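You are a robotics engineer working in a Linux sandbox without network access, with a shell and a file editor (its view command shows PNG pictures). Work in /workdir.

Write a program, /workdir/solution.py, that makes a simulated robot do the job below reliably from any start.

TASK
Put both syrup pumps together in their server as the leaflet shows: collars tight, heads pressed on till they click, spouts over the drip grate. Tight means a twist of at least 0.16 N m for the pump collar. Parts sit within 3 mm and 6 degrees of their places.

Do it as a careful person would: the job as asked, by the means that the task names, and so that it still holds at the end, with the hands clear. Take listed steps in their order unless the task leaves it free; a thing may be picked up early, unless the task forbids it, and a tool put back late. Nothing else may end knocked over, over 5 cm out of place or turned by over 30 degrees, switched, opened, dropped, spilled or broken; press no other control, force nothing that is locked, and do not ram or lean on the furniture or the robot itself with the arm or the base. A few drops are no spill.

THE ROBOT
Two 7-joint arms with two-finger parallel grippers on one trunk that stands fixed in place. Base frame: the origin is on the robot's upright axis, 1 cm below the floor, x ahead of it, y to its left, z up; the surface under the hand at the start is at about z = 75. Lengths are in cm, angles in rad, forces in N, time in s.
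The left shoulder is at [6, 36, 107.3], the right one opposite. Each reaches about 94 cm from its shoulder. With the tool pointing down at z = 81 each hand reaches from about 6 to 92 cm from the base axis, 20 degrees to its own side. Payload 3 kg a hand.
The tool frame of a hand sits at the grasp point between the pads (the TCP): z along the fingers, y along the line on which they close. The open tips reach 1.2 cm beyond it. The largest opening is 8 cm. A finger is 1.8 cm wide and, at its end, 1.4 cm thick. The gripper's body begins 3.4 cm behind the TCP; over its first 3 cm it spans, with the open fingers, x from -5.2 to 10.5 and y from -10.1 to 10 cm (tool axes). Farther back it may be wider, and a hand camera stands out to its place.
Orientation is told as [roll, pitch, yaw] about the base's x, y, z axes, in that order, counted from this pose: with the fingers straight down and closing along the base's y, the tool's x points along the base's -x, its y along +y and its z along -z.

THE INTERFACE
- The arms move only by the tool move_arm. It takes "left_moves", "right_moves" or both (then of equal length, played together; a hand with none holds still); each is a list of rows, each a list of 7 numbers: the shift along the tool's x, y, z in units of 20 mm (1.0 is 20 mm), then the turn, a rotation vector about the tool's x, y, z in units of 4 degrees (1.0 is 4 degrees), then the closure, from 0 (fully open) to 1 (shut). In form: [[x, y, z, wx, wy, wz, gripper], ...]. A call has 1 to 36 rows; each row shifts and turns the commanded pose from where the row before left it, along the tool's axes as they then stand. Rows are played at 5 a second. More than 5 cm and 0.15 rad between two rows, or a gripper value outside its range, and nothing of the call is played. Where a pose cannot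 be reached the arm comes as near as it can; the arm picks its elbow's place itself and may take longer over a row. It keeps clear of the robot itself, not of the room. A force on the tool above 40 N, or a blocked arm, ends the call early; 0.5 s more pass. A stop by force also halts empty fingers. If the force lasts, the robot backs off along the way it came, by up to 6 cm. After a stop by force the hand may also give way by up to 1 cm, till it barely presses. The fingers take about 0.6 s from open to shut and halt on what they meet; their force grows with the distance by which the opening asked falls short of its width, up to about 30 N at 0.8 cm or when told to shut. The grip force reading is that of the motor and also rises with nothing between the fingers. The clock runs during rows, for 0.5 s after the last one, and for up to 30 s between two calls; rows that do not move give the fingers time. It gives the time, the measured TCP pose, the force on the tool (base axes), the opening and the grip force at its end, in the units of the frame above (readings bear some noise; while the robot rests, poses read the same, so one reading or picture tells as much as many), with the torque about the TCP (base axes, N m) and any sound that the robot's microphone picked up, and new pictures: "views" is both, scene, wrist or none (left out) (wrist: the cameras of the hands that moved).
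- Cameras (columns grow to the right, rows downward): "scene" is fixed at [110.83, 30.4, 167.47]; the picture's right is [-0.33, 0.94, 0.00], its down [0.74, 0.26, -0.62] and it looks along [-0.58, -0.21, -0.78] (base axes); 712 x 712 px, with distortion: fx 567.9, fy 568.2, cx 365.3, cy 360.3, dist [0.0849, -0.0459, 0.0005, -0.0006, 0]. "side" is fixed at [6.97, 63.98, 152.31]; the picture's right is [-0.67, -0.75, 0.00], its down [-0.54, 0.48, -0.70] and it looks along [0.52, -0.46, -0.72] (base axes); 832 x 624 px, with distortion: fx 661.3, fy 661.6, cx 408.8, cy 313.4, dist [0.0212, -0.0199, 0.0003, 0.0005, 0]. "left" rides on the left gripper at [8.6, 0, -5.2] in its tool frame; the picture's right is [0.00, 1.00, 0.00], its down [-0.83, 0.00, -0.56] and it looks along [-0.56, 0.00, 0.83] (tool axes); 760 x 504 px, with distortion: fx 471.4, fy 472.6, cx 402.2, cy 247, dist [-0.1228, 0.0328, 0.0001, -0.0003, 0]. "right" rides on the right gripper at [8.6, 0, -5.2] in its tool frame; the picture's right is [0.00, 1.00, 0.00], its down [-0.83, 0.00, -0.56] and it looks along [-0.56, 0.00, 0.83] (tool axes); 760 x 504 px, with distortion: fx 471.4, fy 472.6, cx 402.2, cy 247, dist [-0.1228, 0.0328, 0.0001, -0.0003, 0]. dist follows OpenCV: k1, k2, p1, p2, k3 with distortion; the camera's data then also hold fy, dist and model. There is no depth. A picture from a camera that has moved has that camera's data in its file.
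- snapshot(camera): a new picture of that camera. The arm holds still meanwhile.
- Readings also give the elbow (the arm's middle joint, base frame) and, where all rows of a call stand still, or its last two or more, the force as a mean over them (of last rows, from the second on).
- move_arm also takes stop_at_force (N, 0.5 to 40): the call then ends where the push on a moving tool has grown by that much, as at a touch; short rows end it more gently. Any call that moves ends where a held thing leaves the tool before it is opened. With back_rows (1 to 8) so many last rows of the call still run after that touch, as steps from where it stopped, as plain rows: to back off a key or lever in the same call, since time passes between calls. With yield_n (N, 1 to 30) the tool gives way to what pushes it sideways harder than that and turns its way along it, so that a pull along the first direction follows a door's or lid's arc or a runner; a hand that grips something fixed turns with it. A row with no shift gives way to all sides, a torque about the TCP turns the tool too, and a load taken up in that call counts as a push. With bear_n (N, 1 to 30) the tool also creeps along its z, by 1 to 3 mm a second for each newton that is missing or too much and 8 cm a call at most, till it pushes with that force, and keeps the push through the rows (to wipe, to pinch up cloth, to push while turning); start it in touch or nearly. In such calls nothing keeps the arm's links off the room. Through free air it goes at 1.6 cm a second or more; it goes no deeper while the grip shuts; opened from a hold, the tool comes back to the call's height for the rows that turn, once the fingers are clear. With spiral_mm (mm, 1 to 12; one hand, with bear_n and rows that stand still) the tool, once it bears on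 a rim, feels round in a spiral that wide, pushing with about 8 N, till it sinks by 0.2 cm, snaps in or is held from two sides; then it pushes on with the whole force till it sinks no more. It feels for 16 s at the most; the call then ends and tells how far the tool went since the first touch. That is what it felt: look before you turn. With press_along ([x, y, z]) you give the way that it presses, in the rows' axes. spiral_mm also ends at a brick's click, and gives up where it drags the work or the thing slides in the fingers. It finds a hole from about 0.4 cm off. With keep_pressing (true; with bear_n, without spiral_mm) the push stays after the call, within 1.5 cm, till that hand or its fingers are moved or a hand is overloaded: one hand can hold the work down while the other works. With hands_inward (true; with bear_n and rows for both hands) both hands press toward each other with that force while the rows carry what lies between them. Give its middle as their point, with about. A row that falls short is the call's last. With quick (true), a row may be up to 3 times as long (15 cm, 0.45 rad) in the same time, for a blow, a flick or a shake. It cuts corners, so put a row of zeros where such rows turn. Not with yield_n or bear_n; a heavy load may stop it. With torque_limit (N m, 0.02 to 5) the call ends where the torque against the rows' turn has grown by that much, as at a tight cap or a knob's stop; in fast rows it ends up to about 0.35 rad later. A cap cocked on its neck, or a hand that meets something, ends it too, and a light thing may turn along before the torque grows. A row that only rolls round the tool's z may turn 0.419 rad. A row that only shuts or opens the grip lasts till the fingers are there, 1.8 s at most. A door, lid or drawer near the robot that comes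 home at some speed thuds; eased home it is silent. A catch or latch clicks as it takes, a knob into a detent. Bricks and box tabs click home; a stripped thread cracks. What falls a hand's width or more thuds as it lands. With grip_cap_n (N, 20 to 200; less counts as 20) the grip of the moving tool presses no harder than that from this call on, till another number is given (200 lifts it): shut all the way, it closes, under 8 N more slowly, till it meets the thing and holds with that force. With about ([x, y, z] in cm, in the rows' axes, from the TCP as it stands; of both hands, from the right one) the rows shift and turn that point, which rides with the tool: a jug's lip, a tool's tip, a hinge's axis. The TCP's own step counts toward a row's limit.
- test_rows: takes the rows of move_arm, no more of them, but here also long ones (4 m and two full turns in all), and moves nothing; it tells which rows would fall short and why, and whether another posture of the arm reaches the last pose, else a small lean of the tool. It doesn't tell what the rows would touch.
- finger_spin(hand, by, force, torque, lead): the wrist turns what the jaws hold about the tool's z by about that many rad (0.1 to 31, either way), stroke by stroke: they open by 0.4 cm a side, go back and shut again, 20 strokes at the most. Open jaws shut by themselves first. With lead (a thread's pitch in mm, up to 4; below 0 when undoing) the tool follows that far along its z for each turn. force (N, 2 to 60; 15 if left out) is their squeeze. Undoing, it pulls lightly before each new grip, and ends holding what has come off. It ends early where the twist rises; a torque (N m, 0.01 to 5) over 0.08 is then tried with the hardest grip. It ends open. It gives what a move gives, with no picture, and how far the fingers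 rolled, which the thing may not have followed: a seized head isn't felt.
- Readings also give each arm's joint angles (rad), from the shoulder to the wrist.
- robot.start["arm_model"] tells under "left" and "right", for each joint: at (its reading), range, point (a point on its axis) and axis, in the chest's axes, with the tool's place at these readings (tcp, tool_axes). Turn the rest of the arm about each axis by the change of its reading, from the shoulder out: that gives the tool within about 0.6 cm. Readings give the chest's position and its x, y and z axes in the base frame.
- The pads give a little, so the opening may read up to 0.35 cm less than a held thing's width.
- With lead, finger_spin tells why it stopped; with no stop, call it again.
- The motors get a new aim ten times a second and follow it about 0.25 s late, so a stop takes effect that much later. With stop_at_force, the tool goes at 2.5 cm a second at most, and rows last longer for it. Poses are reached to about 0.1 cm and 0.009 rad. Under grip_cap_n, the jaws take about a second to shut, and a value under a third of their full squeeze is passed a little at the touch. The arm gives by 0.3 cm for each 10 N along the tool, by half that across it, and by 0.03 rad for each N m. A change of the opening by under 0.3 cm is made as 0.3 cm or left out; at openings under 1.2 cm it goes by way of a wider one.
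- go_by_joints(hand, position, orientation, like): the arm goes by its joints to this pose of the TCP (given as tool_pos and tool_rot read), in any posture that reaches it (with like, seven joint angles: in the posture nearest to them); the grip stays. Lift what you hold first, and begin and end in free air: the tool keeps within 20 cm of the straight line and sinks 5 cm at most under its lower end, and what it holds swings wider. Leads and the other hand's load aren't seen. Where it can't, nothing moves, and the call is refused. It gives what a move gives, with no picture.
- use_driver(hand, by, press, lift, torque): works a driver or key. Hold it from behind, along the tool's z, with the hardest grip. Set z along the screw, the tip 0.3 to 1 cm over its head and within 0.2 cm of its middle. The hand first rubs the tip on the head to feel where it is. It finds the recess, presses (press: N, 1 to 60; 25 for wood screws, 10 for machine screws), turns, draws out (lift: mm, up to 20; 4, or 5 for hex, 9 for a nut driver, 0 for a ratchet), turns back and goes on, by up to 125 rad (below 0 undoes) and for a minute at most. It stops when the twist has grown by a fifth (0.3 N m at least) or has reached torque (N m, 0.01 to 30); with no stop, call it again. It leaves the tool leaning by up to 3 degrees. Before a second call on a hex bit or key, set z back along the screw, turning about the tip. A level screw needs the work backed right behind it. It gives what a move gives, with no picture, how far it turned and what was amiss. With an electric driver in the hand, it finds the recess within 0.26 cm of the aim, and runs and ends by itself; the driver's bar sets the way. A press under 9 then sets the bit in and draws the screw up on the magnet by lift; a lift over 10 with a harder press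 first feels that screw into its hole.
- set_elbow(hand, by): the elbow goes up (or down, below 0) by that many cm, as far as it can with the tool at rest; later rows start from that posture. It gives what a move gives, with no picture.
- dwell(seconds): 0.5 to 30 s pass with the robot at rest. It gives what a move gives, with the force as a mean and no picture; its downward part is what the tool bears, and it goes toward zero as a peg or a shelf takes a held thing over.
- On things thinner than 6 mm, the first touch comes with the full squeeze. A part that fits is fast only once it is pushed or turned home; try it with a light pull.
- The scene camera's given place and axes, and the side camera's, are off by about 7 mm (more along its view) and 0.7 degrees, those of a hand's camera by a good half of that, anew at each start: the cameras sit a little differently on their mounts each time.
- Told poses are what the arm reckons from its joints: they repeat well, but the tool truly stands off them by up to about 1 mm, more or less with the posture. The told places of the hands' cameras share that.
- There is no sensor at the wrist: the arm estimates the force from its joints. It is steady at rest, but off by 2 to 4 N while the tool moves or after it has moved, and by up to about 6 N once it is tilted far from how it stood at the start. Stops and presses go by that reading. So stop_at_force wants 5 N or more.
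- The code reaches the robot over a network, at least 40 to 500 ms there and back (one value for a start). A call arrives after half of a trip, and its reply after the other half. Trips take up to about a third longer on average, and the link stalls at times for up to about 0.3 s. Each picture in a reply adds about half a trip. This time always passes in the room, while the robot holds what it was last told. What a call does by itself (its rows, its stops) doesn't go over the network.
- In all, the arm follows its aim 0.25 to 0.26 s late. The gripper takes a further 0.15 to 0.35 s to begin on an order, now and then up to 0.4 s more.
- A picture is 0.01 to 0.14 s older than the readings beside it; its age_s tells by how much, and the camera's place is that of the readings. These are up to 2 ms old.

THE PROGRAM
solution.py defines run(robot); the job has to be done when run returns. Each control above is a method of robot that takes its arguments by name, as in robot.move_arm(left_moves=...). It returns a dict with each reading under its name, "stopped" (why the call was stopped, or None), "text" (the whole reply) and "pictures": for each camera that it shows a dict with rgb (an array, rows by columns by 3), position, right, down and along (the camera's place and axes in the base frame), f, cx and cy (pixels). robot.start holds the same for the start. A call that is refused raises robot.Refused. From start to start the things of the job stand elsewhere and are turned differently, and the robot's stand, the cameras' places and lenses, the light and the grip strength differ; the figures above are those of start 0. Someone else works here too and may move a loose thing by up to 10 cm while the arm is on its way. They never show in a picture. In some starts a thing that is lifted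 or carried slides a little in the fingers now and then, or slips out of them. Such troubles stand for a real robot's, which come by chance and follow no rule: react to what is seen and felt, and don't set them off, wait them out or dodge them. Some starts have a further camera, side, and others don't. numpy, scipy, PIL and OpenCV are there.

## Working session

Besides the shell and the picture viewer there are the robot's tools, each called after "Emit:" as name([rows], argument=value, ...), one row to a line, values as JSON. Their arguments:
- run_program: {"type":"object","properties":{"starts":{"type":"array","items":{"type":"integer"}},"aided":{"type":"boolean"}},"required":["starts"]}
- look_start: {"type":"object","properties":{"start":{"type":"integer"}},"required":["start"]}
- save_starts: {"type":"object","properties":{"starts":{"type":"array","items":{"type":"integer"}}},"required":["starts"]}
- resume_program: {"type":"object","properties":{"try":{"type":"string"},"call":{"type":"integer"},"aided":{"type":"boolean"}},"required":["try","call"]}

Start 0 reads:
clock: 0.0
left_tool_pos: [59.01, 31.82, 112.41]
left_tool_rot: [0.0, 0.0, 0.002]
left_force: [0.0, 0.0, 0.0]
left_ft_torque: [0.0, 0.0, 0.0]
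left_finger_gap: 8.01
left_grip_force: 0.0
left_joint angles: [0.07, -0.082, 0.009, 2.026, 0.0, 1.197, 0.08]
left_elbow: [11.59, 35.51, 139.49]
right_tool_pos: [59.19, -21.78, 105.14]
right_tool_rot: [0.0, 0.0, 0.002]
right_force: [0.0, 0.0, 0.0]
right_ft_torque: [0.0, 0.0, 0.0]
right_finger_gap: 8.01
right_grip_force: 0.0
right_joint angles: [0.182, 0.028, 0.08, 2.087, -0.003, 1.026, 0.262]
right_elbow: [14.89, -33.71, 138.7]
chest position: [-0.01, 0.01, 107.32]
chest axes: [[1.0, 0.0004, 0.0], [-0.0004, 1.0, 0.0], [0.0, 0.0, 1.0]]
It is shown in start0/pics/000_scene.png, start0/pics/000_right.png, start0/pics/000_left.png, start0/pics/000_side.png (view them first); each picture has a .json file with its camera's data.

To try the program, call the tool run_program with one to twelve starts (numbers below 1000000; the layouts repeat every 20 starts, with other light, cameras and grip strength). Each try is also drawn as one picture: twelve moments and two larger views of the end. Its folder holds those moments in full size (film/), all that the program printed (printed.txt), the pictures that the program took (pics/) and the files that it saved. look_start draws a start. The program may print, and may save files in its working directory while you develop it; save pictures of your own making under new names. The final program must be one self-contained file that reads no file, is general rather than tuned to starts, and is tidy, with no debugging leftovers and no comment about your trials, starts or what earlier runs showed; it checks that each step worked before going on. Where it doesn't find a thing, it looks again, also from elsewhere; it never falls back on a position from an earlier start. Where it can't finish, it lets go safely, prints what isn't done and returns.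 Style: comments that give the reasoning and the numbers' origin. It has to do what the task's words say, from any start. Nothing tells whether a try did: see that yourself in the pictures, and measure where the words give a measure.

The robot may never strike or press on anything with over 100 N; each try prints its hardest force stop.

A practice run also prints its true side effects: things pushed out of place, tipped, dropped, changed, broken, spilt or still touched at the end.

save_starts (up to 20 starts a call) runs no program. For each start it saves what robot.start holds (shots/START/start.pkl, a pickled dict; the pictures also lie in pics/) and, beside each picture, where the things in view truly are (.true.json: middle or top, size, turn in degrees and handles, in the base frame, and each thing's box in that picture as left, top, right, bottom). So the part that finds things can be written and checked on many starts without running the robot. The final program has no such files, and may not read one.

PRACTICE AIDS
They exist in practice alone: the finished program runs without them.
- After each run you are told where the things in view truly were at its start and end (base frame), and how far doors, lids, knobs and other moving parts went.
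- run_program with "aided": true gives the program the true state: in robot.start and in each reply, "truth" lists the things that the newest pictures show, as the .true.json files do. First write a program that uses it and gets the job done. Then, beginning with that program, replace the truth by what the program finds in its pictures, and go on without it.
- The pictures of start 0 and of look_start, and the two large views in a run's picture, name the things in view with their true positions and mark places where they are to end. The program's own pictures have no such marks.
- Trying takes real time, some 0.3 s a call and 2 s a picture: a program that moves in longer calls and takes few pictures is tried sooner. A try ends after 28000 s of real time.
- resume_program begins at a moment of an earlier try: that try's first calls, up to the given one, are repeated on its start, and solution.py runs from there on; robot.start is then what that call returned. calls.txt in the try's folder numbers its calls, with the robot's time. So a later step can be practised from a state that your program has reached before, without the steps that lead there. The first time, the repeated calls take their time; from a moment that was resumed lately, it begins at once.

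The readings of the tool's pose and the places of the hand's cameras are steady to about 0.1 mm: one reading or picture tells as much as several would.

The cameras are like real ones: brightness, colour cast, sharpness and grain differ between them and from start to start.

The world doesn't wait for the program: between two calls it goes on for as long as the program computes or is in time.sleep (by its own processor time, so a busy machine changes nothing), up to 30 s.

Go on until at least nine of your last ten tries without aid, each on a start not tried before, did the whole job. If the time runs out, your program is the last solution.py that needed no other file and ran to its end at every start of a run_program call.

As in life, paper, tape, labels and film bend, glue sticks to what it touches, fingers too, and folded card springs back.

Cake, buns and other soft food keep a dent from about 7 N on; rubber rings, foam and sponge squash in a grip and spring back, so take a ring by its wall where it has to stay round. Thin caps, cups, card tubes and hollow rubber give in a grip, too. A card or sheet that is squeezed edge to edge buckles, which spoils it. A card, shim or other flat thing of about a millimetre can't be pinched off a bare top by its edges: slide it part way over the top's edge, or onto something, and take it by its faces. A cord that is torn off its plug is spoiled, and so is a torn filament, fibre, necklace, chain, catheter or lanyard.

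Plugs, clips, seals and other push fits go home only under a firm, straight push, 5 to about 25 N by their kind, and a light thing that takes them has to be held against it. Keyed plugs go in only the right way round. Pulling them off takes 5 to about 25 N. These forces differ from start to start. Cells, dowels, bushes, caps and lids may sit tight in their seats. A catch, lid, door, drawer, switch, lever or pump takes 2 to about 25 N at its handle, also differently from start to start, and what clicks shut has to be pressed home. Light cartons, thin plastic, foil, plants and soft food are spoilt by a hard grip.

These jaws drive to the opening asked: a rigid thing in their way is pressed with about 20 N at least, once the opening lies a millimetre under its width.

```bash
cd /workdir; ls -laR . | head -60; cat start0/pics/*.json; nproc; free -g; python3 -c "import cv2, scipy, numpy; print(cv2.__version__, scipy.__version__, numpy.__version__)"
```

```text
.:
total 16
drwxr-xr-x  4 agent agent 4096 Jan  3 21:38 .
drwxr-xr-x 22 root  root  4096 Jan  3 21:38 ..
drwxr-xr-x  2 agent agent 4096 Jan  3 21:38 pics
drwxr-xr-x  3 agent agent 4096 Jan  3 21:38 start0

./pics:
total 8
drwxr-xr-x 2 agent agent 4096 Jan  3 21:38 .
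drwxr-xr-x 4 agent agent 4096 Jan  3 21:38 ..

./start0:
total 12
drwxr-xr-x 3 agent agent 4096 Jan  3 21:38 .
drwxr-xr-x 4 agent agent 4096 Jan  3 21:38 ..
drwxr-xr-x 2 agent agent 4096 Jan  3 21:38 pics

./start0/pics:
total 2284
drwxr-xr-x 2 agent agent   4096 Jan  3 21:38 .
drwxr-xr-x 3 agent agent   4096 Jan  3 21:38 ..
-rw-r--r-- 1 agent agent    271 Jan  1  1970 000_left.json
-rw-r--r-- 1 agent agent 553870 Jan  1  1970 000_left.png
-rw-r--r-- 1 agent agent    273 Jan  1  1970 000_right.json
-rw-r--r-- 1 agent agent 425742 Jan  1  1970 000_right.png
-rw-r--r-- 1 agent agent    272 Jan  1  1970 000_scene.json
-rw-r--r-- 1 agent agent 637435 Jan  1  1970 000_scene.png
-rw-r--r-- 1 agent agent    274 Jan  1  1970 000_side.json
-rw-r--r-- 1 agent agent 688251 Jan  1  1970 000_side.png
{"position": [50.34, 31.87, 117.61], "right": [-0.002, 1.0, 0.0009], "down": [0.8277, 0.0011, 0.5612], "along": [0.5612, 0.0017, -0.8277], "f": 471.4, "cx": 402.2, "cy": 247.0, "fy": 472.6, "dist": [-0.1228, 0.0328, 0.0001, -0.0003, 0], "model": "radial", "age_s": 0.024}{"position": [50.52, -21.81, 110.34], "right": [-0.0011, 1.0, 0.0006], "down": [0.8275, 0.0005, 0.5616], "along": [0.5616, 0.0012, -0.8275], "f": 471.4, "cx": 402.2, "cy": 247.0, "fy": 472.6, "dist": [-0.1228, 0.0328, 0.0001, -0.0003, 0], "model": "radial", "age_s": 0.016}{"position": [110.83, 30.4, 167.47], "right": [-0.3315, 0.9434, 0.0], "down": [0.7402, 0.2601, -0.62], "along": [-0.585, -0.2056, -0.7846], "f": 567.9, "cx": 365.3, "cy": 360.3, "fy": 568.2, "dist": [0.0849, -0.0459, 0.0005, -0.0006, 0], "model": "radial", "age_s": 0.071}{"position": [6.97, 63.98, 152.31], "right": [-0.6658, -0.7461, 0.0], "down": [-0.5364, 0.4786, -0.6951], "along": [0.5187, -0.4628, -0.7189], "f": 661.3, "cx": 408.8, "cy": 313.4, "fy":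 661.6, "dist": [0.0212, -0.0199, 0.0003, 0.0005, 0], "model": "radial", "age_s": 0.115}2
               total        used        free      shared  buff/cache   available
Mem:               3           0           3           0           0           3
Swap:              0           0           0
4.12.0 1.16.1 2.3.5
```

View /workdir/start0/pics/000_scene.png

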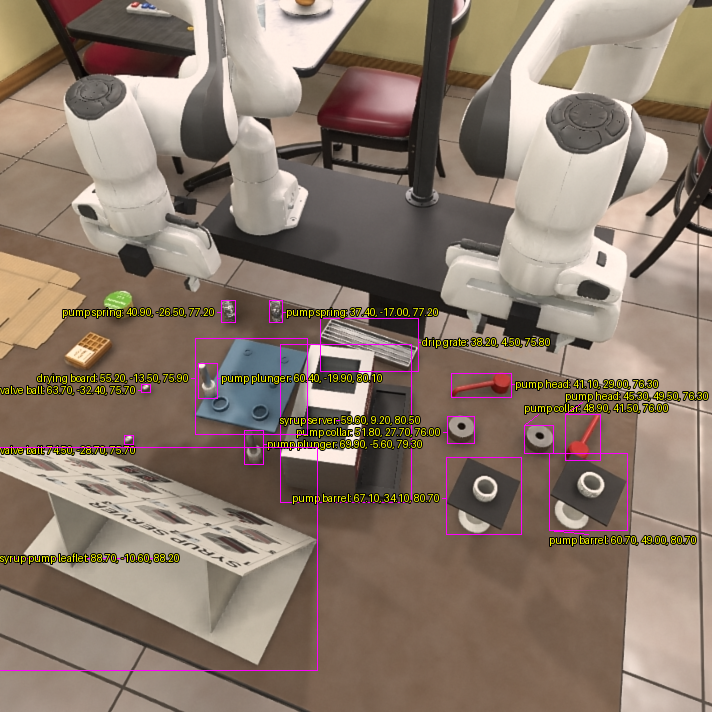

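View /workdir/start0/pics/000_right.png

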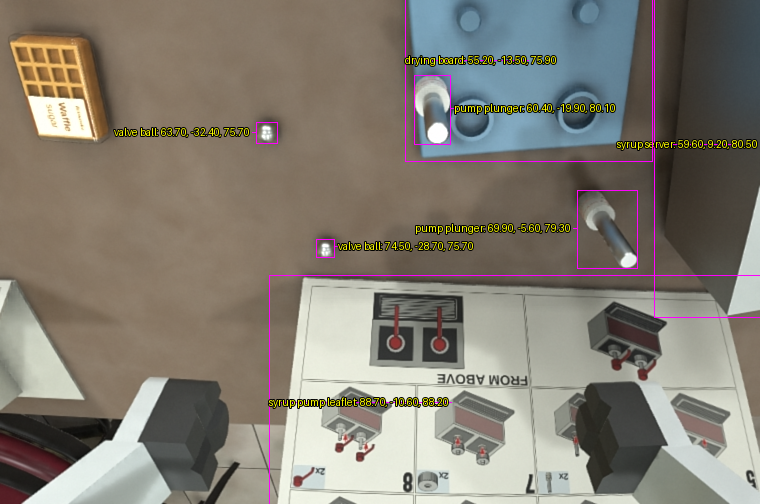

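View /workdir/start0/pics/000_left.png

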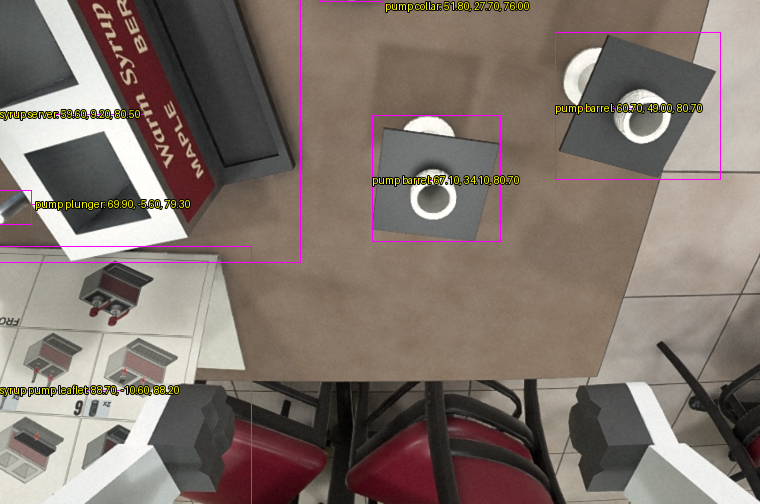

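View /workdir/start0/pics/000_side.png

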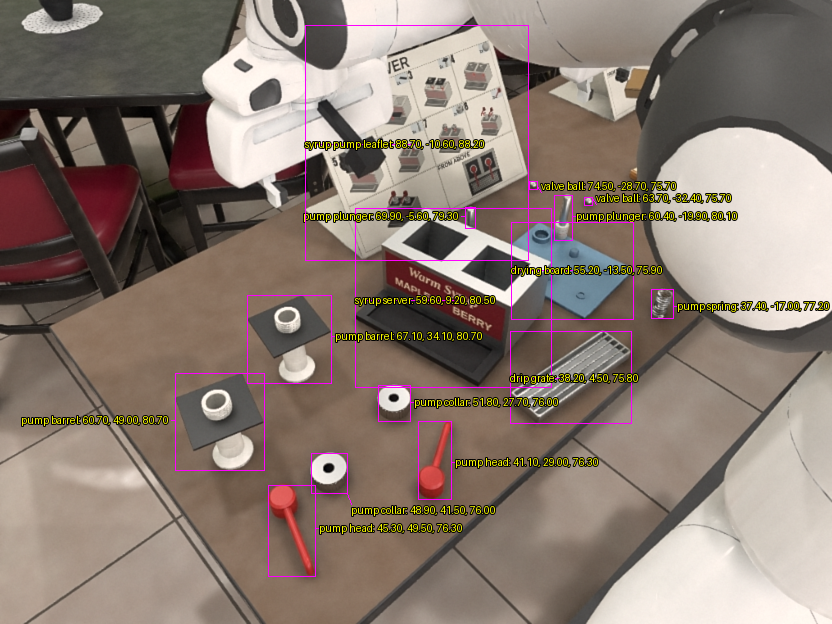

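Emit:
save_starts(starts=[0,1,2,3,4,5,6,7,8,9,10,11,12,13,14,15,16,17,18,19])

```text
shots/0: start.pkl, pics/000_scene.true.json, pics/000_right.true.json, pics/000_left.true.json, pics/000_side.true.json
shots/1: start.pkl, pics/000_scene.true.json, pics/000_right.true.json, pics/000_left.true.json, pics/000_side.true.json
shots/2: start.pkl, pics/000_scene.true.json, pics/000_right.true.json, pics/000_left.true.json, pics/000_side.true.json
shots/3: start.pkl, pics/000_scene.true.json, pics/000_right.true.json, pics/000_left.true.json, pics/000_side.true.json
shots/4: start.pkl, pics/000_scene.true.json, pics/000_right.true.json, pics/000_left.true.json, pics/000_side.true.json
shots/5: start.pkl, pics/000_scene.true.json, pics/000_right.true.json, pics/000_left.true.json, pics/000_side.true.json
shots/6: start.pkl, pics/000_scene.true.json, pics/000_right.true.json, pics/000_left.true.json, pics/000_side.true.json
shots/7: start.pkl, pics/000_scene.true.json, pics/000_right.true.json, pics/000_left.true.json, pics/000_side.true.json
shots/8: start.pkl, pics/000_scene.true.json, pics/000_right.true.json, pics/000_left.true.json, pics/000_side.true.json
shots/9: start.pkl, pics/000_scene.true.json, pics/000_right.true.json, pics/000_left.true.json, pics/000_side.true.json
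shots/10: start.pkl, pics/000_scene.true.json, pics/000_right.true.json, pics/000_left.true.json, pics/000_side.true.json
shots/11: start.pkl, pics/000_scene.true.json, pics/000_right.true.json, pics/000_left.true.json, pics/000_side.true.json
shots/12: start.pkl, pics/000_scene.true.json, pics/000_right.true.json, pics/000_left.true.json, pics/000_side.true.json
shots/13: start.pkl, pics/000_scene.true.json, pics/000_right.true.json, pics/000_left.true.json, pics/000_side.true.json
shots/14: start.pkl, pics/000_scene.true.json, pics/000_right.true.json, pics/000_left.true.json, pics/000_side.true.json
shots/15: start.pkl, pics/000_scene.true.json, pics/000_right.true.json, pics/000_left.true.json, pics/000_side.true.json
shots/16: start.pkl, pics/000_scene.true.json, pics/000_right.true.json, pics/000_left.true.json, pics/000_side.true.json
shots/17: start.pkl, pics/000_scene.true.json, pics/000_right.true.json, pics/000_left.true.json, pics/000_side.true.json
shots/18: start.pkl, pics/000_scene.true.json, pics/000_right.true.json, pics/000_left.true.json, pics/000_side.true.json
shots/19: start.pkl, pics/000_scene.true.json, pics/000_right.true.json, pics/000_left.true.json, pics/000_side.true.json
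```

```bash
cd /workdir; ls shots/0/pics; cat shots/0/pics/000_scene.true.json; echo; python3 -c "
import pickle
d=pickle.load(open('shots/0/start.pkl','rb'))
for k,v in d.items():
    if k=='pictures':
        for c,p in v.items(): print(c,{a:(b if a!='rgb' else b.shape) for a,b in p.items()})
    else: print(k,':',v)
"
```

```text
000_left.json
000_left.png
000_left.true.json
000_right.json
000_right.png
000_right.true.json
000_scene.json
000_scene.png
000_scene.true.json
000_side.json
000_side.png
000_side.true.json
{"time_s": 0.0, "things": [{"name": "syrup server", "centre": [59.6, 9.2, 80.5], "size": [23.6, 19.4, 11.2], "yaw": -168.0, "tilt": 0, "foot_top_z": [74.9, 86.1], "box": [280, 344, 411, 502]}, {"name": "drip grate", "centre": [38.2, 4.5, 75.8], "size": [20.0, 5.6, 1.8], "yaw": -94.0, "tilt": 0, "foot_top_z": [74.9, 76.7], "box": [320, 318, 418, 371]}, {"name": "pump barrel", "centre": [67.1, 34.1, 80.7], "size": [8.8, 8.8, 11.6], "yaw": -98.0, "tilt": 0, "foot_top_z": [74.9, 86.5], "box": [446, 457, 521, 534]}, {"name": "valve ball", "centre": [63.7, -32.4, 75.7], "size": [1.6, 1.6, 1.6], "yaw": 148.0, "tilt": 0, "foot_top_z": [74.9, 76.5], "box": [141, 384, 150, 392]}, {"name": "pump spring", "centre": [40.9, -26.5, 77.2], "size": [2.3, 2.2, 4.5], "yaw": 114.0, "tilt": 0, "foot_top_z": [74.9, 79.4], "box": [221, 300, 235, 322]}, {"name": "pump plunger", "centre": [69.9, -5.6, 79.3], "size": [2.4, 2.4, 8.8], "yaw": -154.0, "tilt": 0, "foot_top_z": [74.9, 83.7], "box": [244, 430, 263, 464]}, {"name": "pump barrel", "centre": [60.7, 49.0, 80.7], "size": [8.8, 8.8, 11.6], "yaw": -14.0, "tilt": 0, "foot_top_z": [74.9, 86.5], "box": [549, 453, 627, 530]}, {"name": "valve ball", "centre": [74.5, -28.7, 75.7], "size": [1.6, 1.6, 1.6], "yaw": -138.0, "tilt": 0,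 "foot_top_z": [74.9, 76.5], "box": [124, 435, 133, 444]}, {"name": "pump spring", "centre": [37.4, -17.0, 77.2], "size": [2.3, 2.2, 4.5], "yaw": 60.0, "tilt": 0, "foot_top_z": [74.9, 79.4], "box": [269, 300, 282, 322]}, {"name": "pump plunger", "centre": [60.4, -19.9, 80.1], "size": [2.4, 2.4, 8.8], "yaw": -174.0, "tilt": 0, "foot_top_z": [75.7, 84.5], "box": [198, 363, 217, 398]}, {"name": "pump collar", "centre": [51.8, 27.7, 76.0], "size": [4.6, 4.6, 2.2], "yaw": -71.0, "tilt": 0, "foot_top_z": [74.9, 77.1], "box": [447, 416, 474, 443]}, {"name": "pump head", "centre": [41.1, 29.0, 76.3], "size": [3.4, 11.8, 2.8], "yaw": 32.0, "tilt": 1, "foot_top_z": [74.8, 77.8], "box": [451, 373, 511, 397]}, {"name": "pump collar", "centre": [48.9, 41.5, 76.0], "size": [4.6, 4.6, 2.2], "yaw": -90.0, "tilt": 0, "foot_top_z": [74.9, 77.1], "box": [524, 425, 553, 453]}, {"name": "pump head", "centre": [45.3, 49.5, 76.3], "size": [3.4, 11.8, 2.8], "yaw": -105.0, "tilt": 1, "foot_top_z": [74.8, 77.8], "box": [565, 414, 600, 460]}, {"name": "drying board", "centre": [55.2, -13.5, 75.9], "size": [16.0, 20.0, 2.0], "yaw": -84.0, "tilt": 0, "foot_top_z": [74.9, 76.9], "box": [195, 338, 307, 434]}, {"name": "syrup pump leaflet", "centre": [88.7, -10.6, 88.2], "size": [42.0, 19.3, 26.5], "yaw": -93.0, "tilt": 0, "foot_top_z": [74.9, 101.5], "box": [-5, 447, 317, 670]}]}
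stopped : None
text : clock: 0.0
left_tool_pos: [59.01, 31.82, 112.41]
left_tool_rot: [0.0, 0.0, 0.002]
left_force: [0.0, 0.0, 0.0]
left_ft_torque: [0.0, 0.0, 0.0]
left_finger_gap: 8.01
left_grip_force: 0.0
left_joint angles: [0.07, -0.082, 0.009, 2.026, 0.0, 1.197, 0.08]
left_elbow: [11.59, 35.51, 139.49]
right_tool_pos: [59.19, -21.78, 105.14]
right_tool_rot: [0.0, 0.0, 0.002]
right_force: [0.0, 0.0, 0.0]
right_ft_torque: [0.0, 0.0, 0.0]
right_finger_gap: 8.01
right_grip_force: 0.0
right_joint angles: [0.182, 0.028, 0.08, 2.087, -0.003, 1.026, 0.262]
right_elbow: [14.89, -33.71, 138.7]
chest position: [-0.01, 0.01, 107.32]
chest axes: [[1.0, 0.0004, 0.0], [-0.0004, 1.0, 0.0], [0.0, 0.0, 1.0]]
clock : 0.0
left_tool_pos : [59.01, 31.82, 112.41]
left_tool_rot : [0.0, 0.0, 0.002]
left_force : [0.0, 0.0, 0.0]
left_ft_torque : [0.0, 0.0, 0.0]
left_finger_gap : 8.01
left_grip_force : 0.0
left_joint angles : [0.07, -0.082, 0.009, 2.026, 0.0, 1.197, 0.08]
left_elbow : [11.59, 35.51, 139.49]
right_tool_pos : [59.19, -21.78, 105.14]
right_tool_rot : [0.0, 0.0, 0.002]
right_force : [0.0, 0.0, 0.0]
right_ft_torque : [0.0, 0.0, 0.0]
right_finger_gap : 8.01
right_grip_force : 0.0
right_joint angles : [0.182, 0.028, 0.08, 2.087, -0.003, 1.026, 0.262]
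right_elbow : [14.89, -33.71, 138.7]
chest position : [-0.01, 0.01, 107.32]
chest axes : [[1.0, 0.0004, 0.0], [-0.0004, 1.0, 0.0], [0.0, 0.0, 1.0]]
scene {'position': array([110.83,  30.4 , 167.47]), 'right': array([-0.3315,  0.9434,  0.    ]), 'down': array([ 0.7402,  0.2601, -0.62  ]), 'along': array([-0.585 , -0.2056, -0.7846]), 'f': 567.9, 'cx': 365.3, 'cy': 360.3, 'fy': 568.2, 'dist': array([ 0.0849, -0.0459,  0.0005, -0.0006,  0.    ]), 'model': 'radial', 'age_s': 0.071, 'rgb': (712, 712, 3)}
right {'position': array([ 50.52, -21.81, 110.34]), 'right': array([-1.1e-03,  1.0e+00,  6.0e-04]), 'down': array([8.275e-01, 5.000e-04, 5.616e-01]), 'along': array([ 0.5616,  0.0012, -0.8275]), 'f': 471.4, 'cx': 402.2, 'cy': 247.0, 'fy': 472.6, 'dist': array([-1.228e-01,  3.280e-02,  1.000e-04, -3.000e-04,  0.000e+00]), 'model': 'radial', 'age_s': 0.016, 'rgb': (504, 760, 3)}
left {'position': array([ 50.34,  31.87, 117.61]), 'right': array([-2.e-03,  1.e+00,  9.e-04]), 'down': array([0.8277, 0.0011, 0.5612]), 'along': array([ 0.5612,  0.0017, -0.8277]), 'f': 471.4, 'cx': 402.2, 'cy': 247.0, 'fy': 472.6, 'dist': array([-1.228e-01,  3.280e-02,  1.000e-04, -3.000e-04,  0.000e+00]), 'model': 'radial', 'age_s': 0.024, 'rgb': (504, 760, 3)}
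side {'position': array([  6.97,  63.98, 152.31]), 'right': array([-0.6658, -0.7461,  0.    ]), 'down': array([-0.5364,  0.4786, -0.6951]), 'along': array([ 0.5187, -0.4628, -0.7189]), 'f': 661.3, 'cx': 408.8, 'cy': 313.4, 'fy': 661.6, 'dist': array([ 0.0212, -0.0199,  0.0003,  0.0005,  0.    ]), 'model': 'radial', 'age_s': 0.115, 'rgb': (624, 832, 3)}
arm_model : {'left': {'at': [0.07034, -0.08168, 0.00855, 2.0265, 0.00052, 1.19764, 0.07994], 'range': [[-2.86234, 2.86234], [-1.72788, 1.72788], [-2.86234, 2.86234], [0.10472, 3.03687], [-2.86234, 2.86234], [-0.57596, 3.12414], [-3.64774, 2.07694]], 'point': [[6.0, 36.0, 0.0], [6.0, 36.0, 0.0], [3.43, 36.18, 31.49], [11.62, 35.53, 32.17], [50.26, 32.48, 25.82], [50.26, 32.48, 25.82], [59.03, 31.8, 15.11]], 'axis': [[0.0, 0.0, -1.0], [0.0703, 0.9975, 0.0], [0.0814, -0.0057, -0.9967], [0.0788, 0.9969, 0.0007], [-0.928, 0.0731, 0.3653], [0.0786, 0.9969, 0.0002], [0.0008, -0.0003, 1.0]], 'slides': [False, False, False, False, False, False, False], 'tcp': [59.02, 31.8, 5.11], 'tool_axes': [[-1.0, -0.0013, 0.0008], [-0.0013, 1.0, 0.0003], [-0.0008, 0.0003, -1.0]]}, 'right': {'at': [0.18117, 0.02827, 0.08011, 2.08672, -0.00262, 1.02678, 0.26197], 'range': [[-2.86234, 2.86234], [-1.72788, 1.72788], [-2.86234, 2.86234], [0.10472, 3.03687], [-2.86234, 2.86234], [-0.57596, 3.12414], [-3.64774, 2.07694]], 'point': [[6.0, -36.0, 0.0], [6.0, -36.0, 0.0], [6.88, -35.84, 31.59], [14.85, -33.71, 31.35], [50.71, -24.1, 18.53], [50.71, -24.1, 18.53], [59.2, -21.81, 7.83]], 'axis': [[0.0, 0.0, 1.0], [-0.1801, 0.9836, 0.0], [0.0278, 0.0051, 0.9996], [-0.2581, 0.9661, 0.0023], [0.8263, 0.222, -0.5177], [-0.2595, 0.9657, 0.0], [-0.0001, -0.0001, -1.0]], 'slides': [False, False, False, False, False, False, False], 'tcp': [59.2, -21.82, -2.17], 'tool_axes':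 [[-1.0, -0.0006, 0.0001], [-0.0006, 1.0, -0.0001], [-0.0001, -0.0001, -1.0]]}}
```

```bash
cd /workdir; mkdir -p v; python3 -c "
from PIL import Image
for g in range(5):
    im=Image.new('RGB',(1424,1424))
    for i in range(4):
        a=Image.open(f'shots/{g*4+i}/pics/000_scene.png'); print(g*4+i,a.size, Image.open(f'shots/{g*4+i}/pics/000_left.png').size, Image.open(f'shots/{g*4+i}/pics/000_side.png').size)
        im.paste(a.resize((712,712)),((i%2)*712,(i//2)*712))
    im.save(f'v/scenes{g}.png')
"; pip list 2>/dev/null
```

```text
0 (712, 712) (760, 504) (832, 624)
1 (712, 712) (760, 504) (832, 624)
2 (712, 712) (760, 504) (832, 624)
3 (712, 712) (760, 504) (832, 624)
4 (712, 712) (760, 504) (832, 624)
5 (712, 712) (760, 504) (832, 624)
6 (712, 712) (760, 504) (832, 624)
7 (712, 712) (760, 504) (832, 624)
8 (712, 712) (760, 504) (832, 624)
9 (712, 712) (760, 504) (832, 624)
10 (712, 712) (760, 504) (832, 624)
11 (712, 712) (760, 504) (832, 624)
12 (712, 712) (760, 504) (832, 624)
13 (712, 712) (760, 504) (832, 624)
14 (712, 712) (760, 504) (832, 624)
15 (712, 712) (760, 504) (832, 624)
16 (712, 712) (760, 504) (832, 624)
17 (712, 712) (760, 504) (832, 624)
18 (712, 712) (760, 504) (832, 624)
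19 (712, 712) (760, 504) (832, 624)
```

View /workdir/v/scenes0.png

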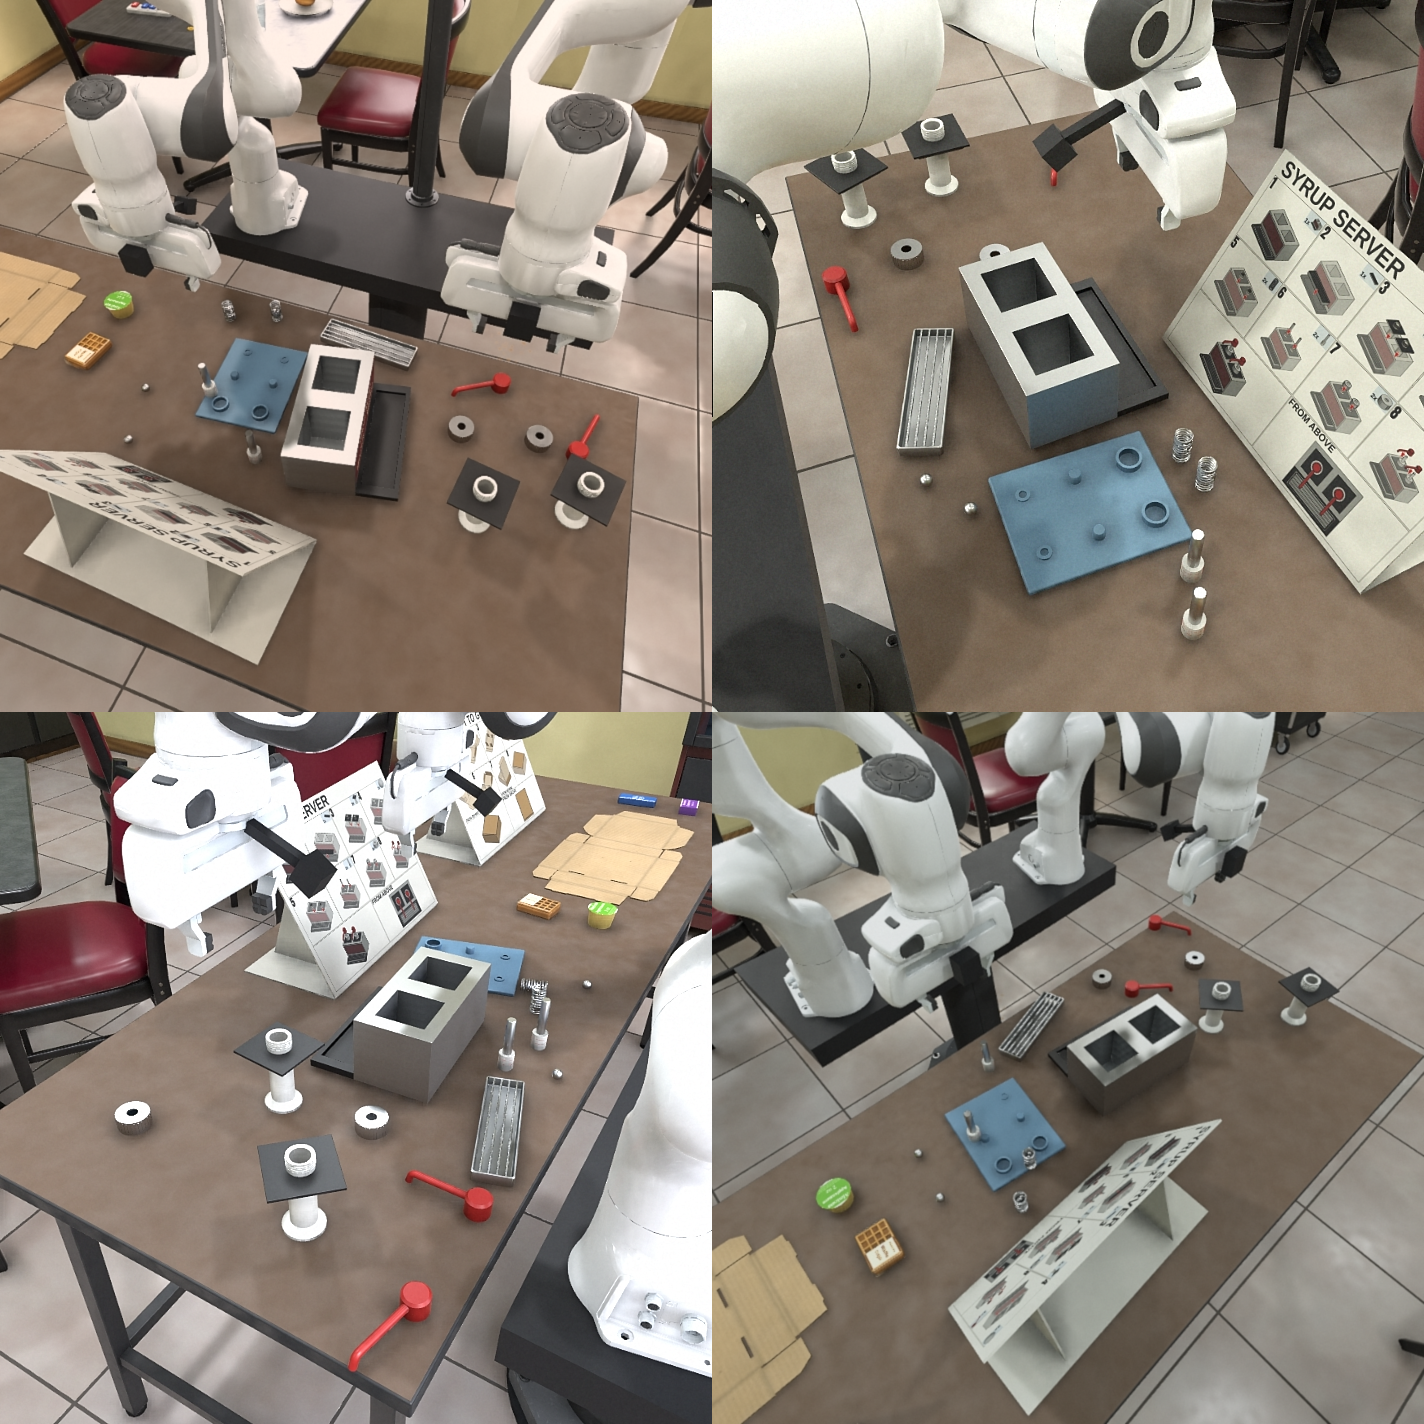

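View /workdir/v/scenes1.png

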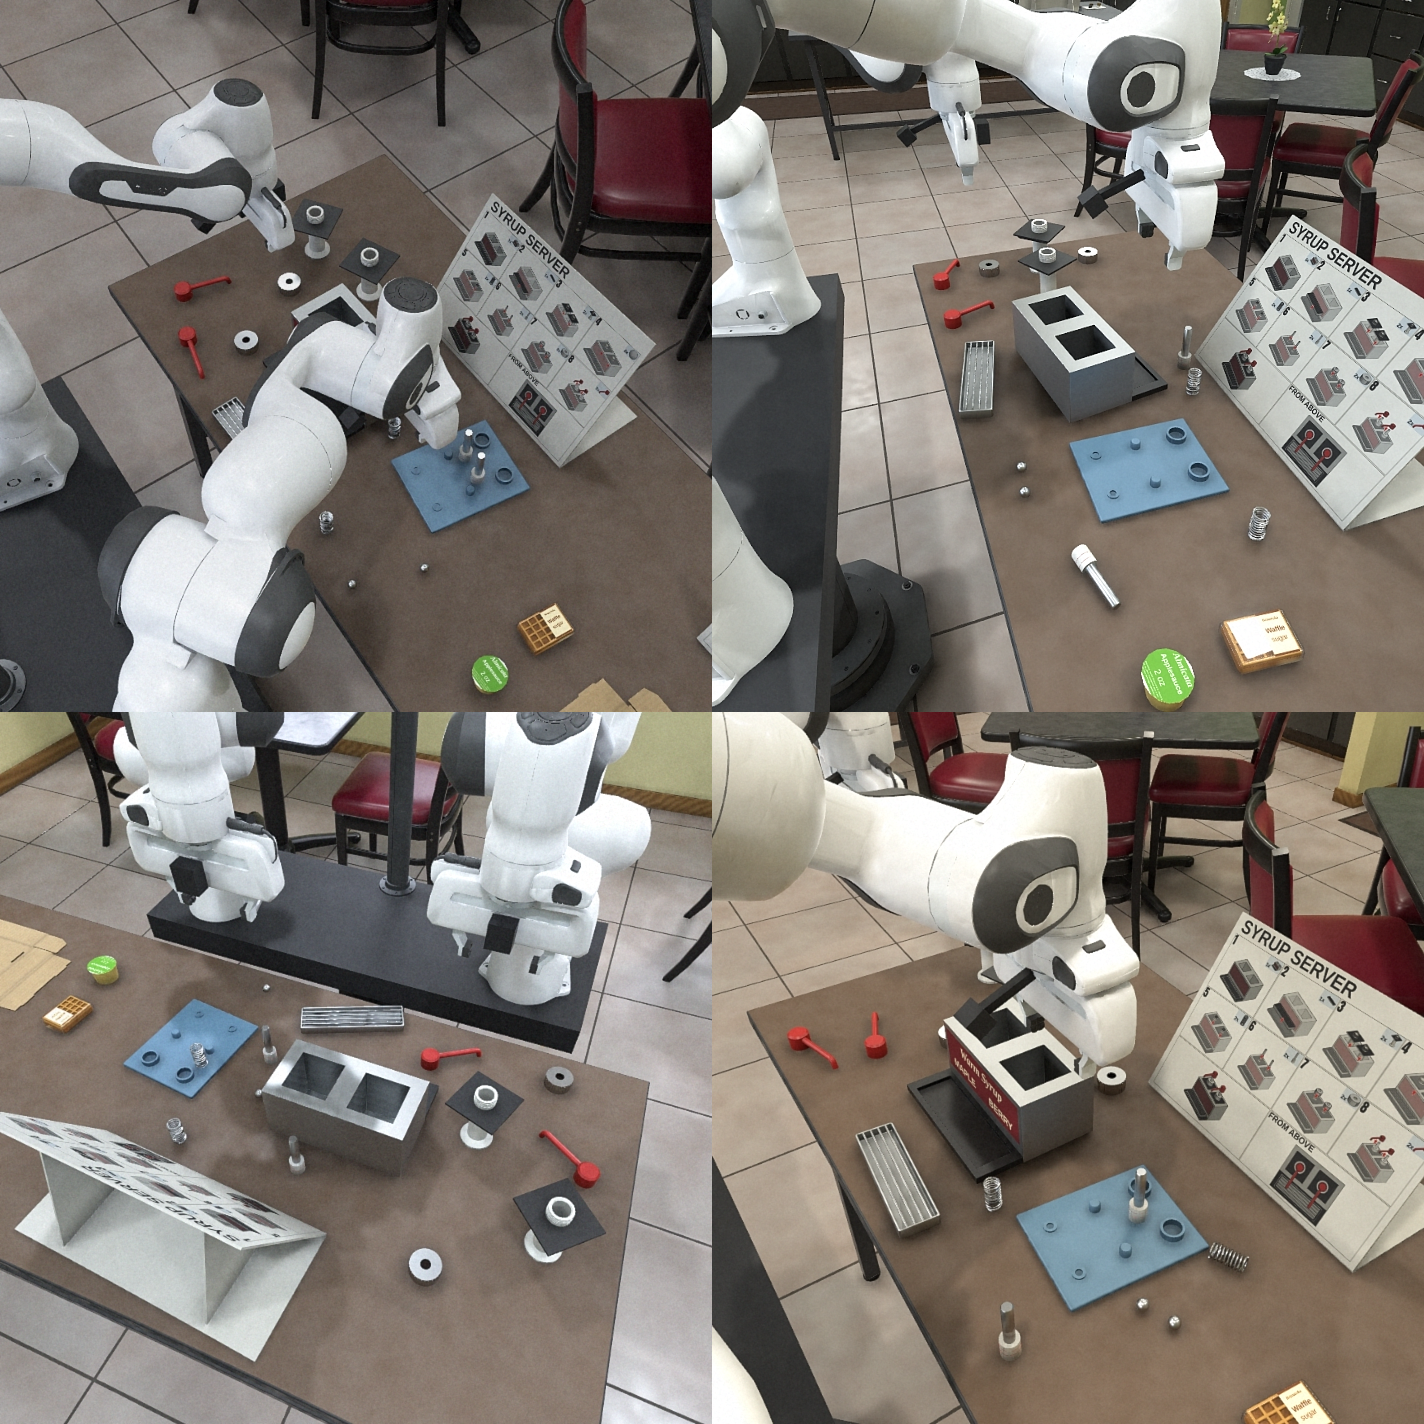

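View /workdir/v/scenes2.png

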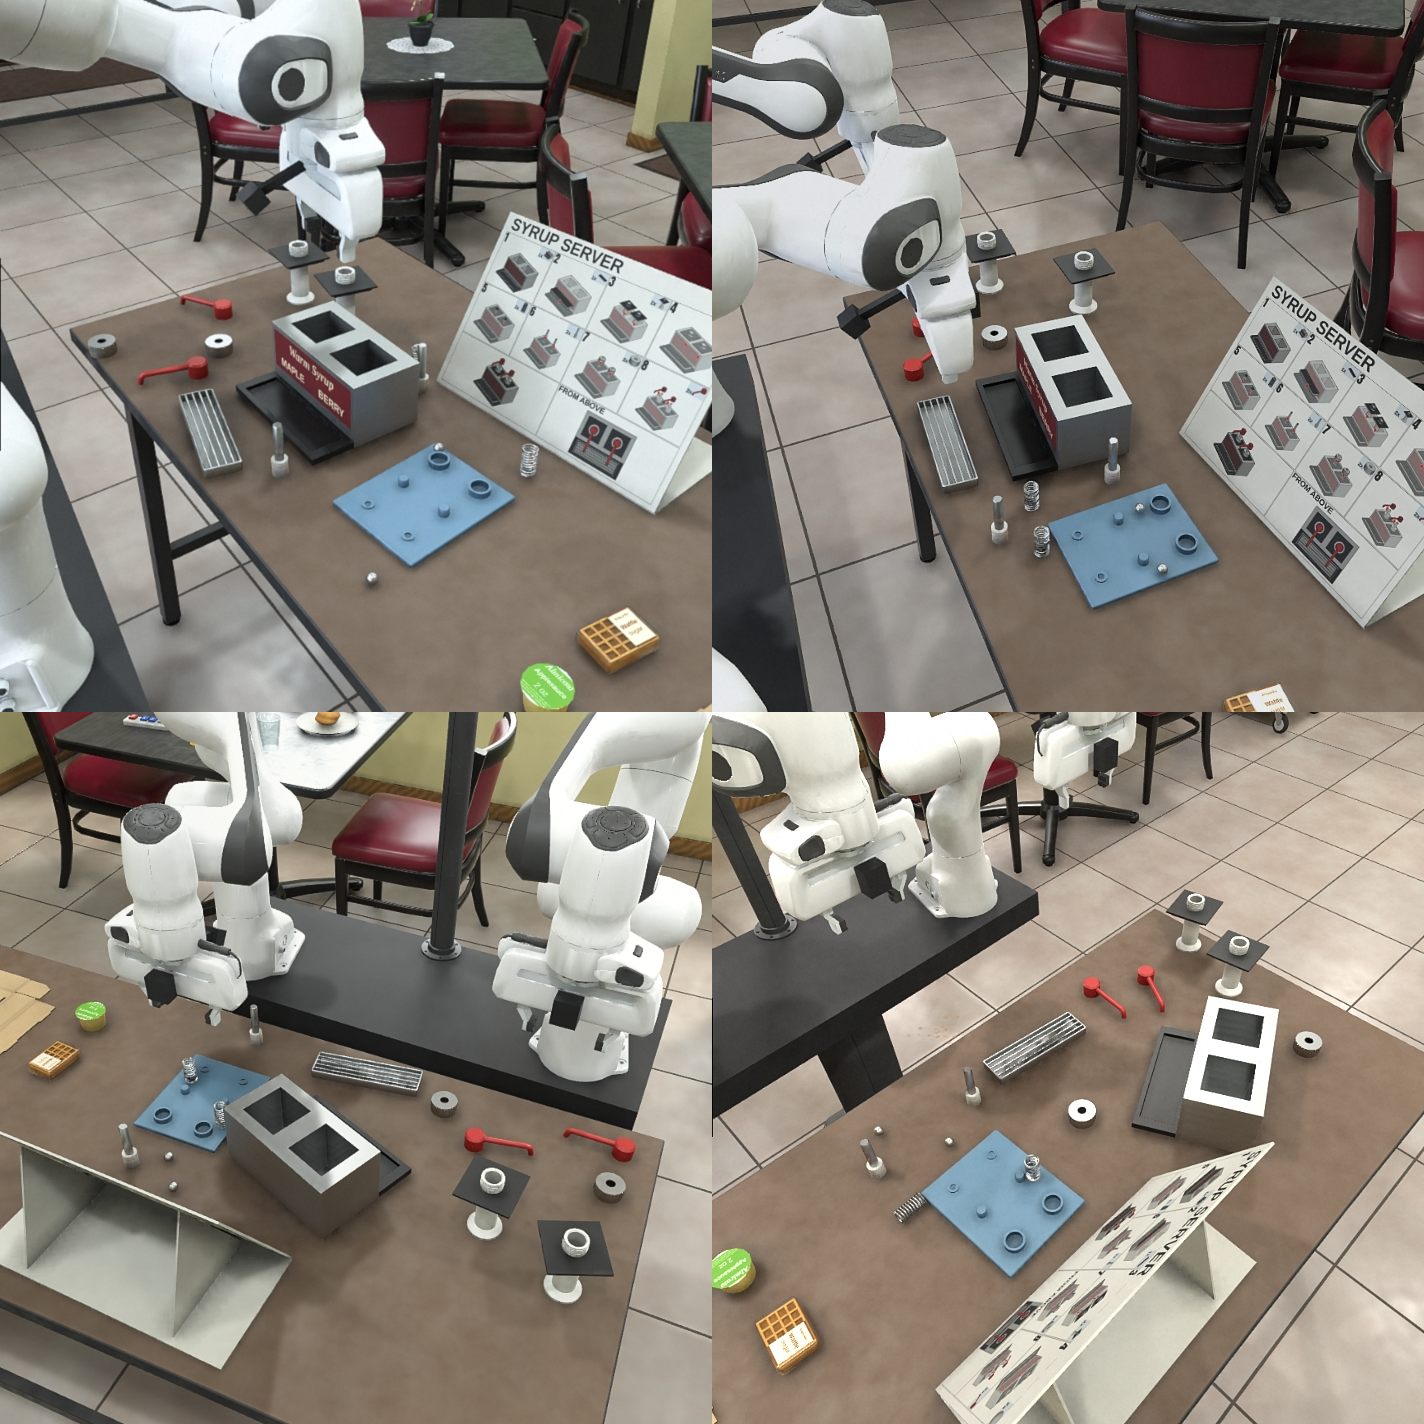

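```bash
cd /workdir; mkdir -p dev; cat > dev/base.py <<'E'
import numpy as np, cv2, pickle, time
from scipy.spatial.transform import Rotation as Rot
R0=np.diag([-1.,1.,-1.])
def rz(a): return Rot.from_rotvec([0,0,a]).as_matrix()
def ry(a): return Rot.from_rotvec([0,a,0]).as_matrix()
def rx(a): return Rot.from_rotvec([a,0,0]).as_matrix()
def down(yaw,pitch=0.): return rz(yaw)@ry(pitch)@R0
CAM=np.array([8.6,0,-5.2]); ALONG=np.array([-0.5615,0,0.8275])
class Bot:
    def __init__(s,robot):
        s.r=robot; s.last=robot.start; s.g={h:(0. if s.last[h+'_grip_force']<3 and s.last[h+'_finger_gap']>7.5 else (1. if s.last[h+'_grip_force']>5 else 1-s.last[h+'_finger_gap']/8)) for h in('left','right')}; s.n=0; s.truth=robot.start.get('truth')
    def pose(s,h):
        return np.array(s.last[h+'_tool_pos'],float), Rot.from_euler('xyz',s.last[h+'_tool_rot']).as_matrix()@R0
    def take(s,r):
        if 'left_tool_pos' in r: s.last=r
        if r.get('truth'): s.truth=r['truth']
        return r
    def rows(s,h,way,step=4.,turn=.12):
        p,R=s.pose(h); rows=[]
        for q,Q in way:
            q=np.array(q,float); Q=R if Q is None else Q
            w=Rot.from_matrix(R.T@Q).as_rotvec()
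            n=int(max(1,np.ceil(np.linalg.norm(q-p)/step),np.ceil(np.linalg.norm(w)/turn)))
            for i in range(n):
                Ri=R@Rot.from_rotvec(w*i/n).as_matrix()
                rows.append([*(Ri.T@(q-p)/n/2),*(np.degrees(w)/n/4),s.g[h]])
            p,R=q,Q
        return [[float(x) for x in r] for r in rows]
    def go(s,h,*way,step=4.,turn=.12,rest=0,**kw):
        rows=s.rows(h,way,step,turn)+[[0]*6+[s.g[h]]]*rest
        for i in range(0,len(rows),36):
            r=s.take(s.r.move_arm(**{h+'_moves':rows[i:i+36]},**kw))
            if r['stopped']: print('STOP',r['stopped']); break
        return r
    def grip(s,h,gap,**kw):
        s.g[h]=float(np.clip(1-gap/8,0,1))
        return s.take(s.r.move_arm(**{h+'_moves':[[0]*6+[s.g[h]]]*3},**kw))
    def snap(s,cam,tag=''):
        r=s.take(s.r.snapshot(camera=cam)); 
        pickle.dump({'pic':r['pictures'][cam],'truth':r.get('truth'),'read':{k:v for k,v in s.last.items() if k not in('pictures','truth')},'cam':cam},open(f'p{s.n:03d}_{cam}_{tag}.pkl','wb')); s.n+=1
        return r
    def view(s,h,target,dist,yaw,pitch=0.):
        R=down(yaw,pitch); return np.array(target)-R@(CAM+ALONG*dist),R
    def things(s,name): return [t for t in s.truth if name in t['name']]
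E
cat > dev/e1.py <<'E'
def run(robot):
    import os,sys
    print(os.getcwd(),sys.version, os.cpu_count(), [m for m in dir(robot) if not m.startswith('_')])
    b=Bot(robot)
    print(robot.start.get('truth'))
    T=robot.start['truth']
    t0=time.time()
    # leaflet
    r=b.go('right',b.view('right',[86,-10.6,88],40,0,-0.55)); print(r['text'],time.time()-t0)
    r=b.snap('right','leaf'); print(r.keys(), r['text'],time.time()-t0)
    for y,z in((-1,93),(-21,93),(-21,82),(-1,82)):
        b.go('right',b.view('right',[86+(z-88)*.55,y,z],24,0,-0.35 if z>90 else -0.1)); b.snap('right','leaf')
    b.go('right',([50,-30,110],down(0)))
    for yaw in (0,-1,-2):
        r=b.go('left',b.view('left',[67.1,34.1,85],20,yaw)); b.snap('left','barrel')
    r=b.go('left',b.view('left',[67.1,34.1,85],19,-1.57,0.596)); b.snap('left','barrel')
    print(r['text'])
    for yaw,p,d in ((-1.36,0,32),(-1.36,0.596,32),(-0.5,0,32),(-2.3,0,32)):
        r=b.go('left',b.view('left',[59.6,9.2,82],d,yaw,p)); b.snap('left','server')
    b.snap('scene'); b.snap('side')
    b.go('left',([40,25,105],down(-1)))
    b.go('left',b.view('left',[41.1,29,76],20,-1.0)); b.snap('left','head')
    b.go('left',b.view('left',[41.1,29,76],20,0)); b.snap('left','head')
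    b.go('left',b.view('left',[48.9,41.5,76],18,0)); b.snap('left','collar')
    b.go('left',([38,20,100],down(0)),b.view('left',[38.2,4.5,76],24,0)); b.snap('left','grate')
    b.go('left',([38,30,110],down(0)))
    b.go('right',b.view('right',[40.9,-26.5,77],16,0)); b.snap('right','spring')
    b.go('right',([50,-30,100],None),b.view('right',[63.7,-32.4,76],18,0)); b.snap('right','ball')
    b.go('right',([60,-30,100],None),b.view('right',[60.4,-19.9,80],18,0)); b.snap('right','plunger')
    b.go('right',b.view('right',[60.4,-19.9,80],18,1.3)); b.snap('right','plunger')
    print(time.time()-t0,b.last['clock'])
E
cat dev/base.py dev/e1.py > solution.py
```

```text
(no output)
```

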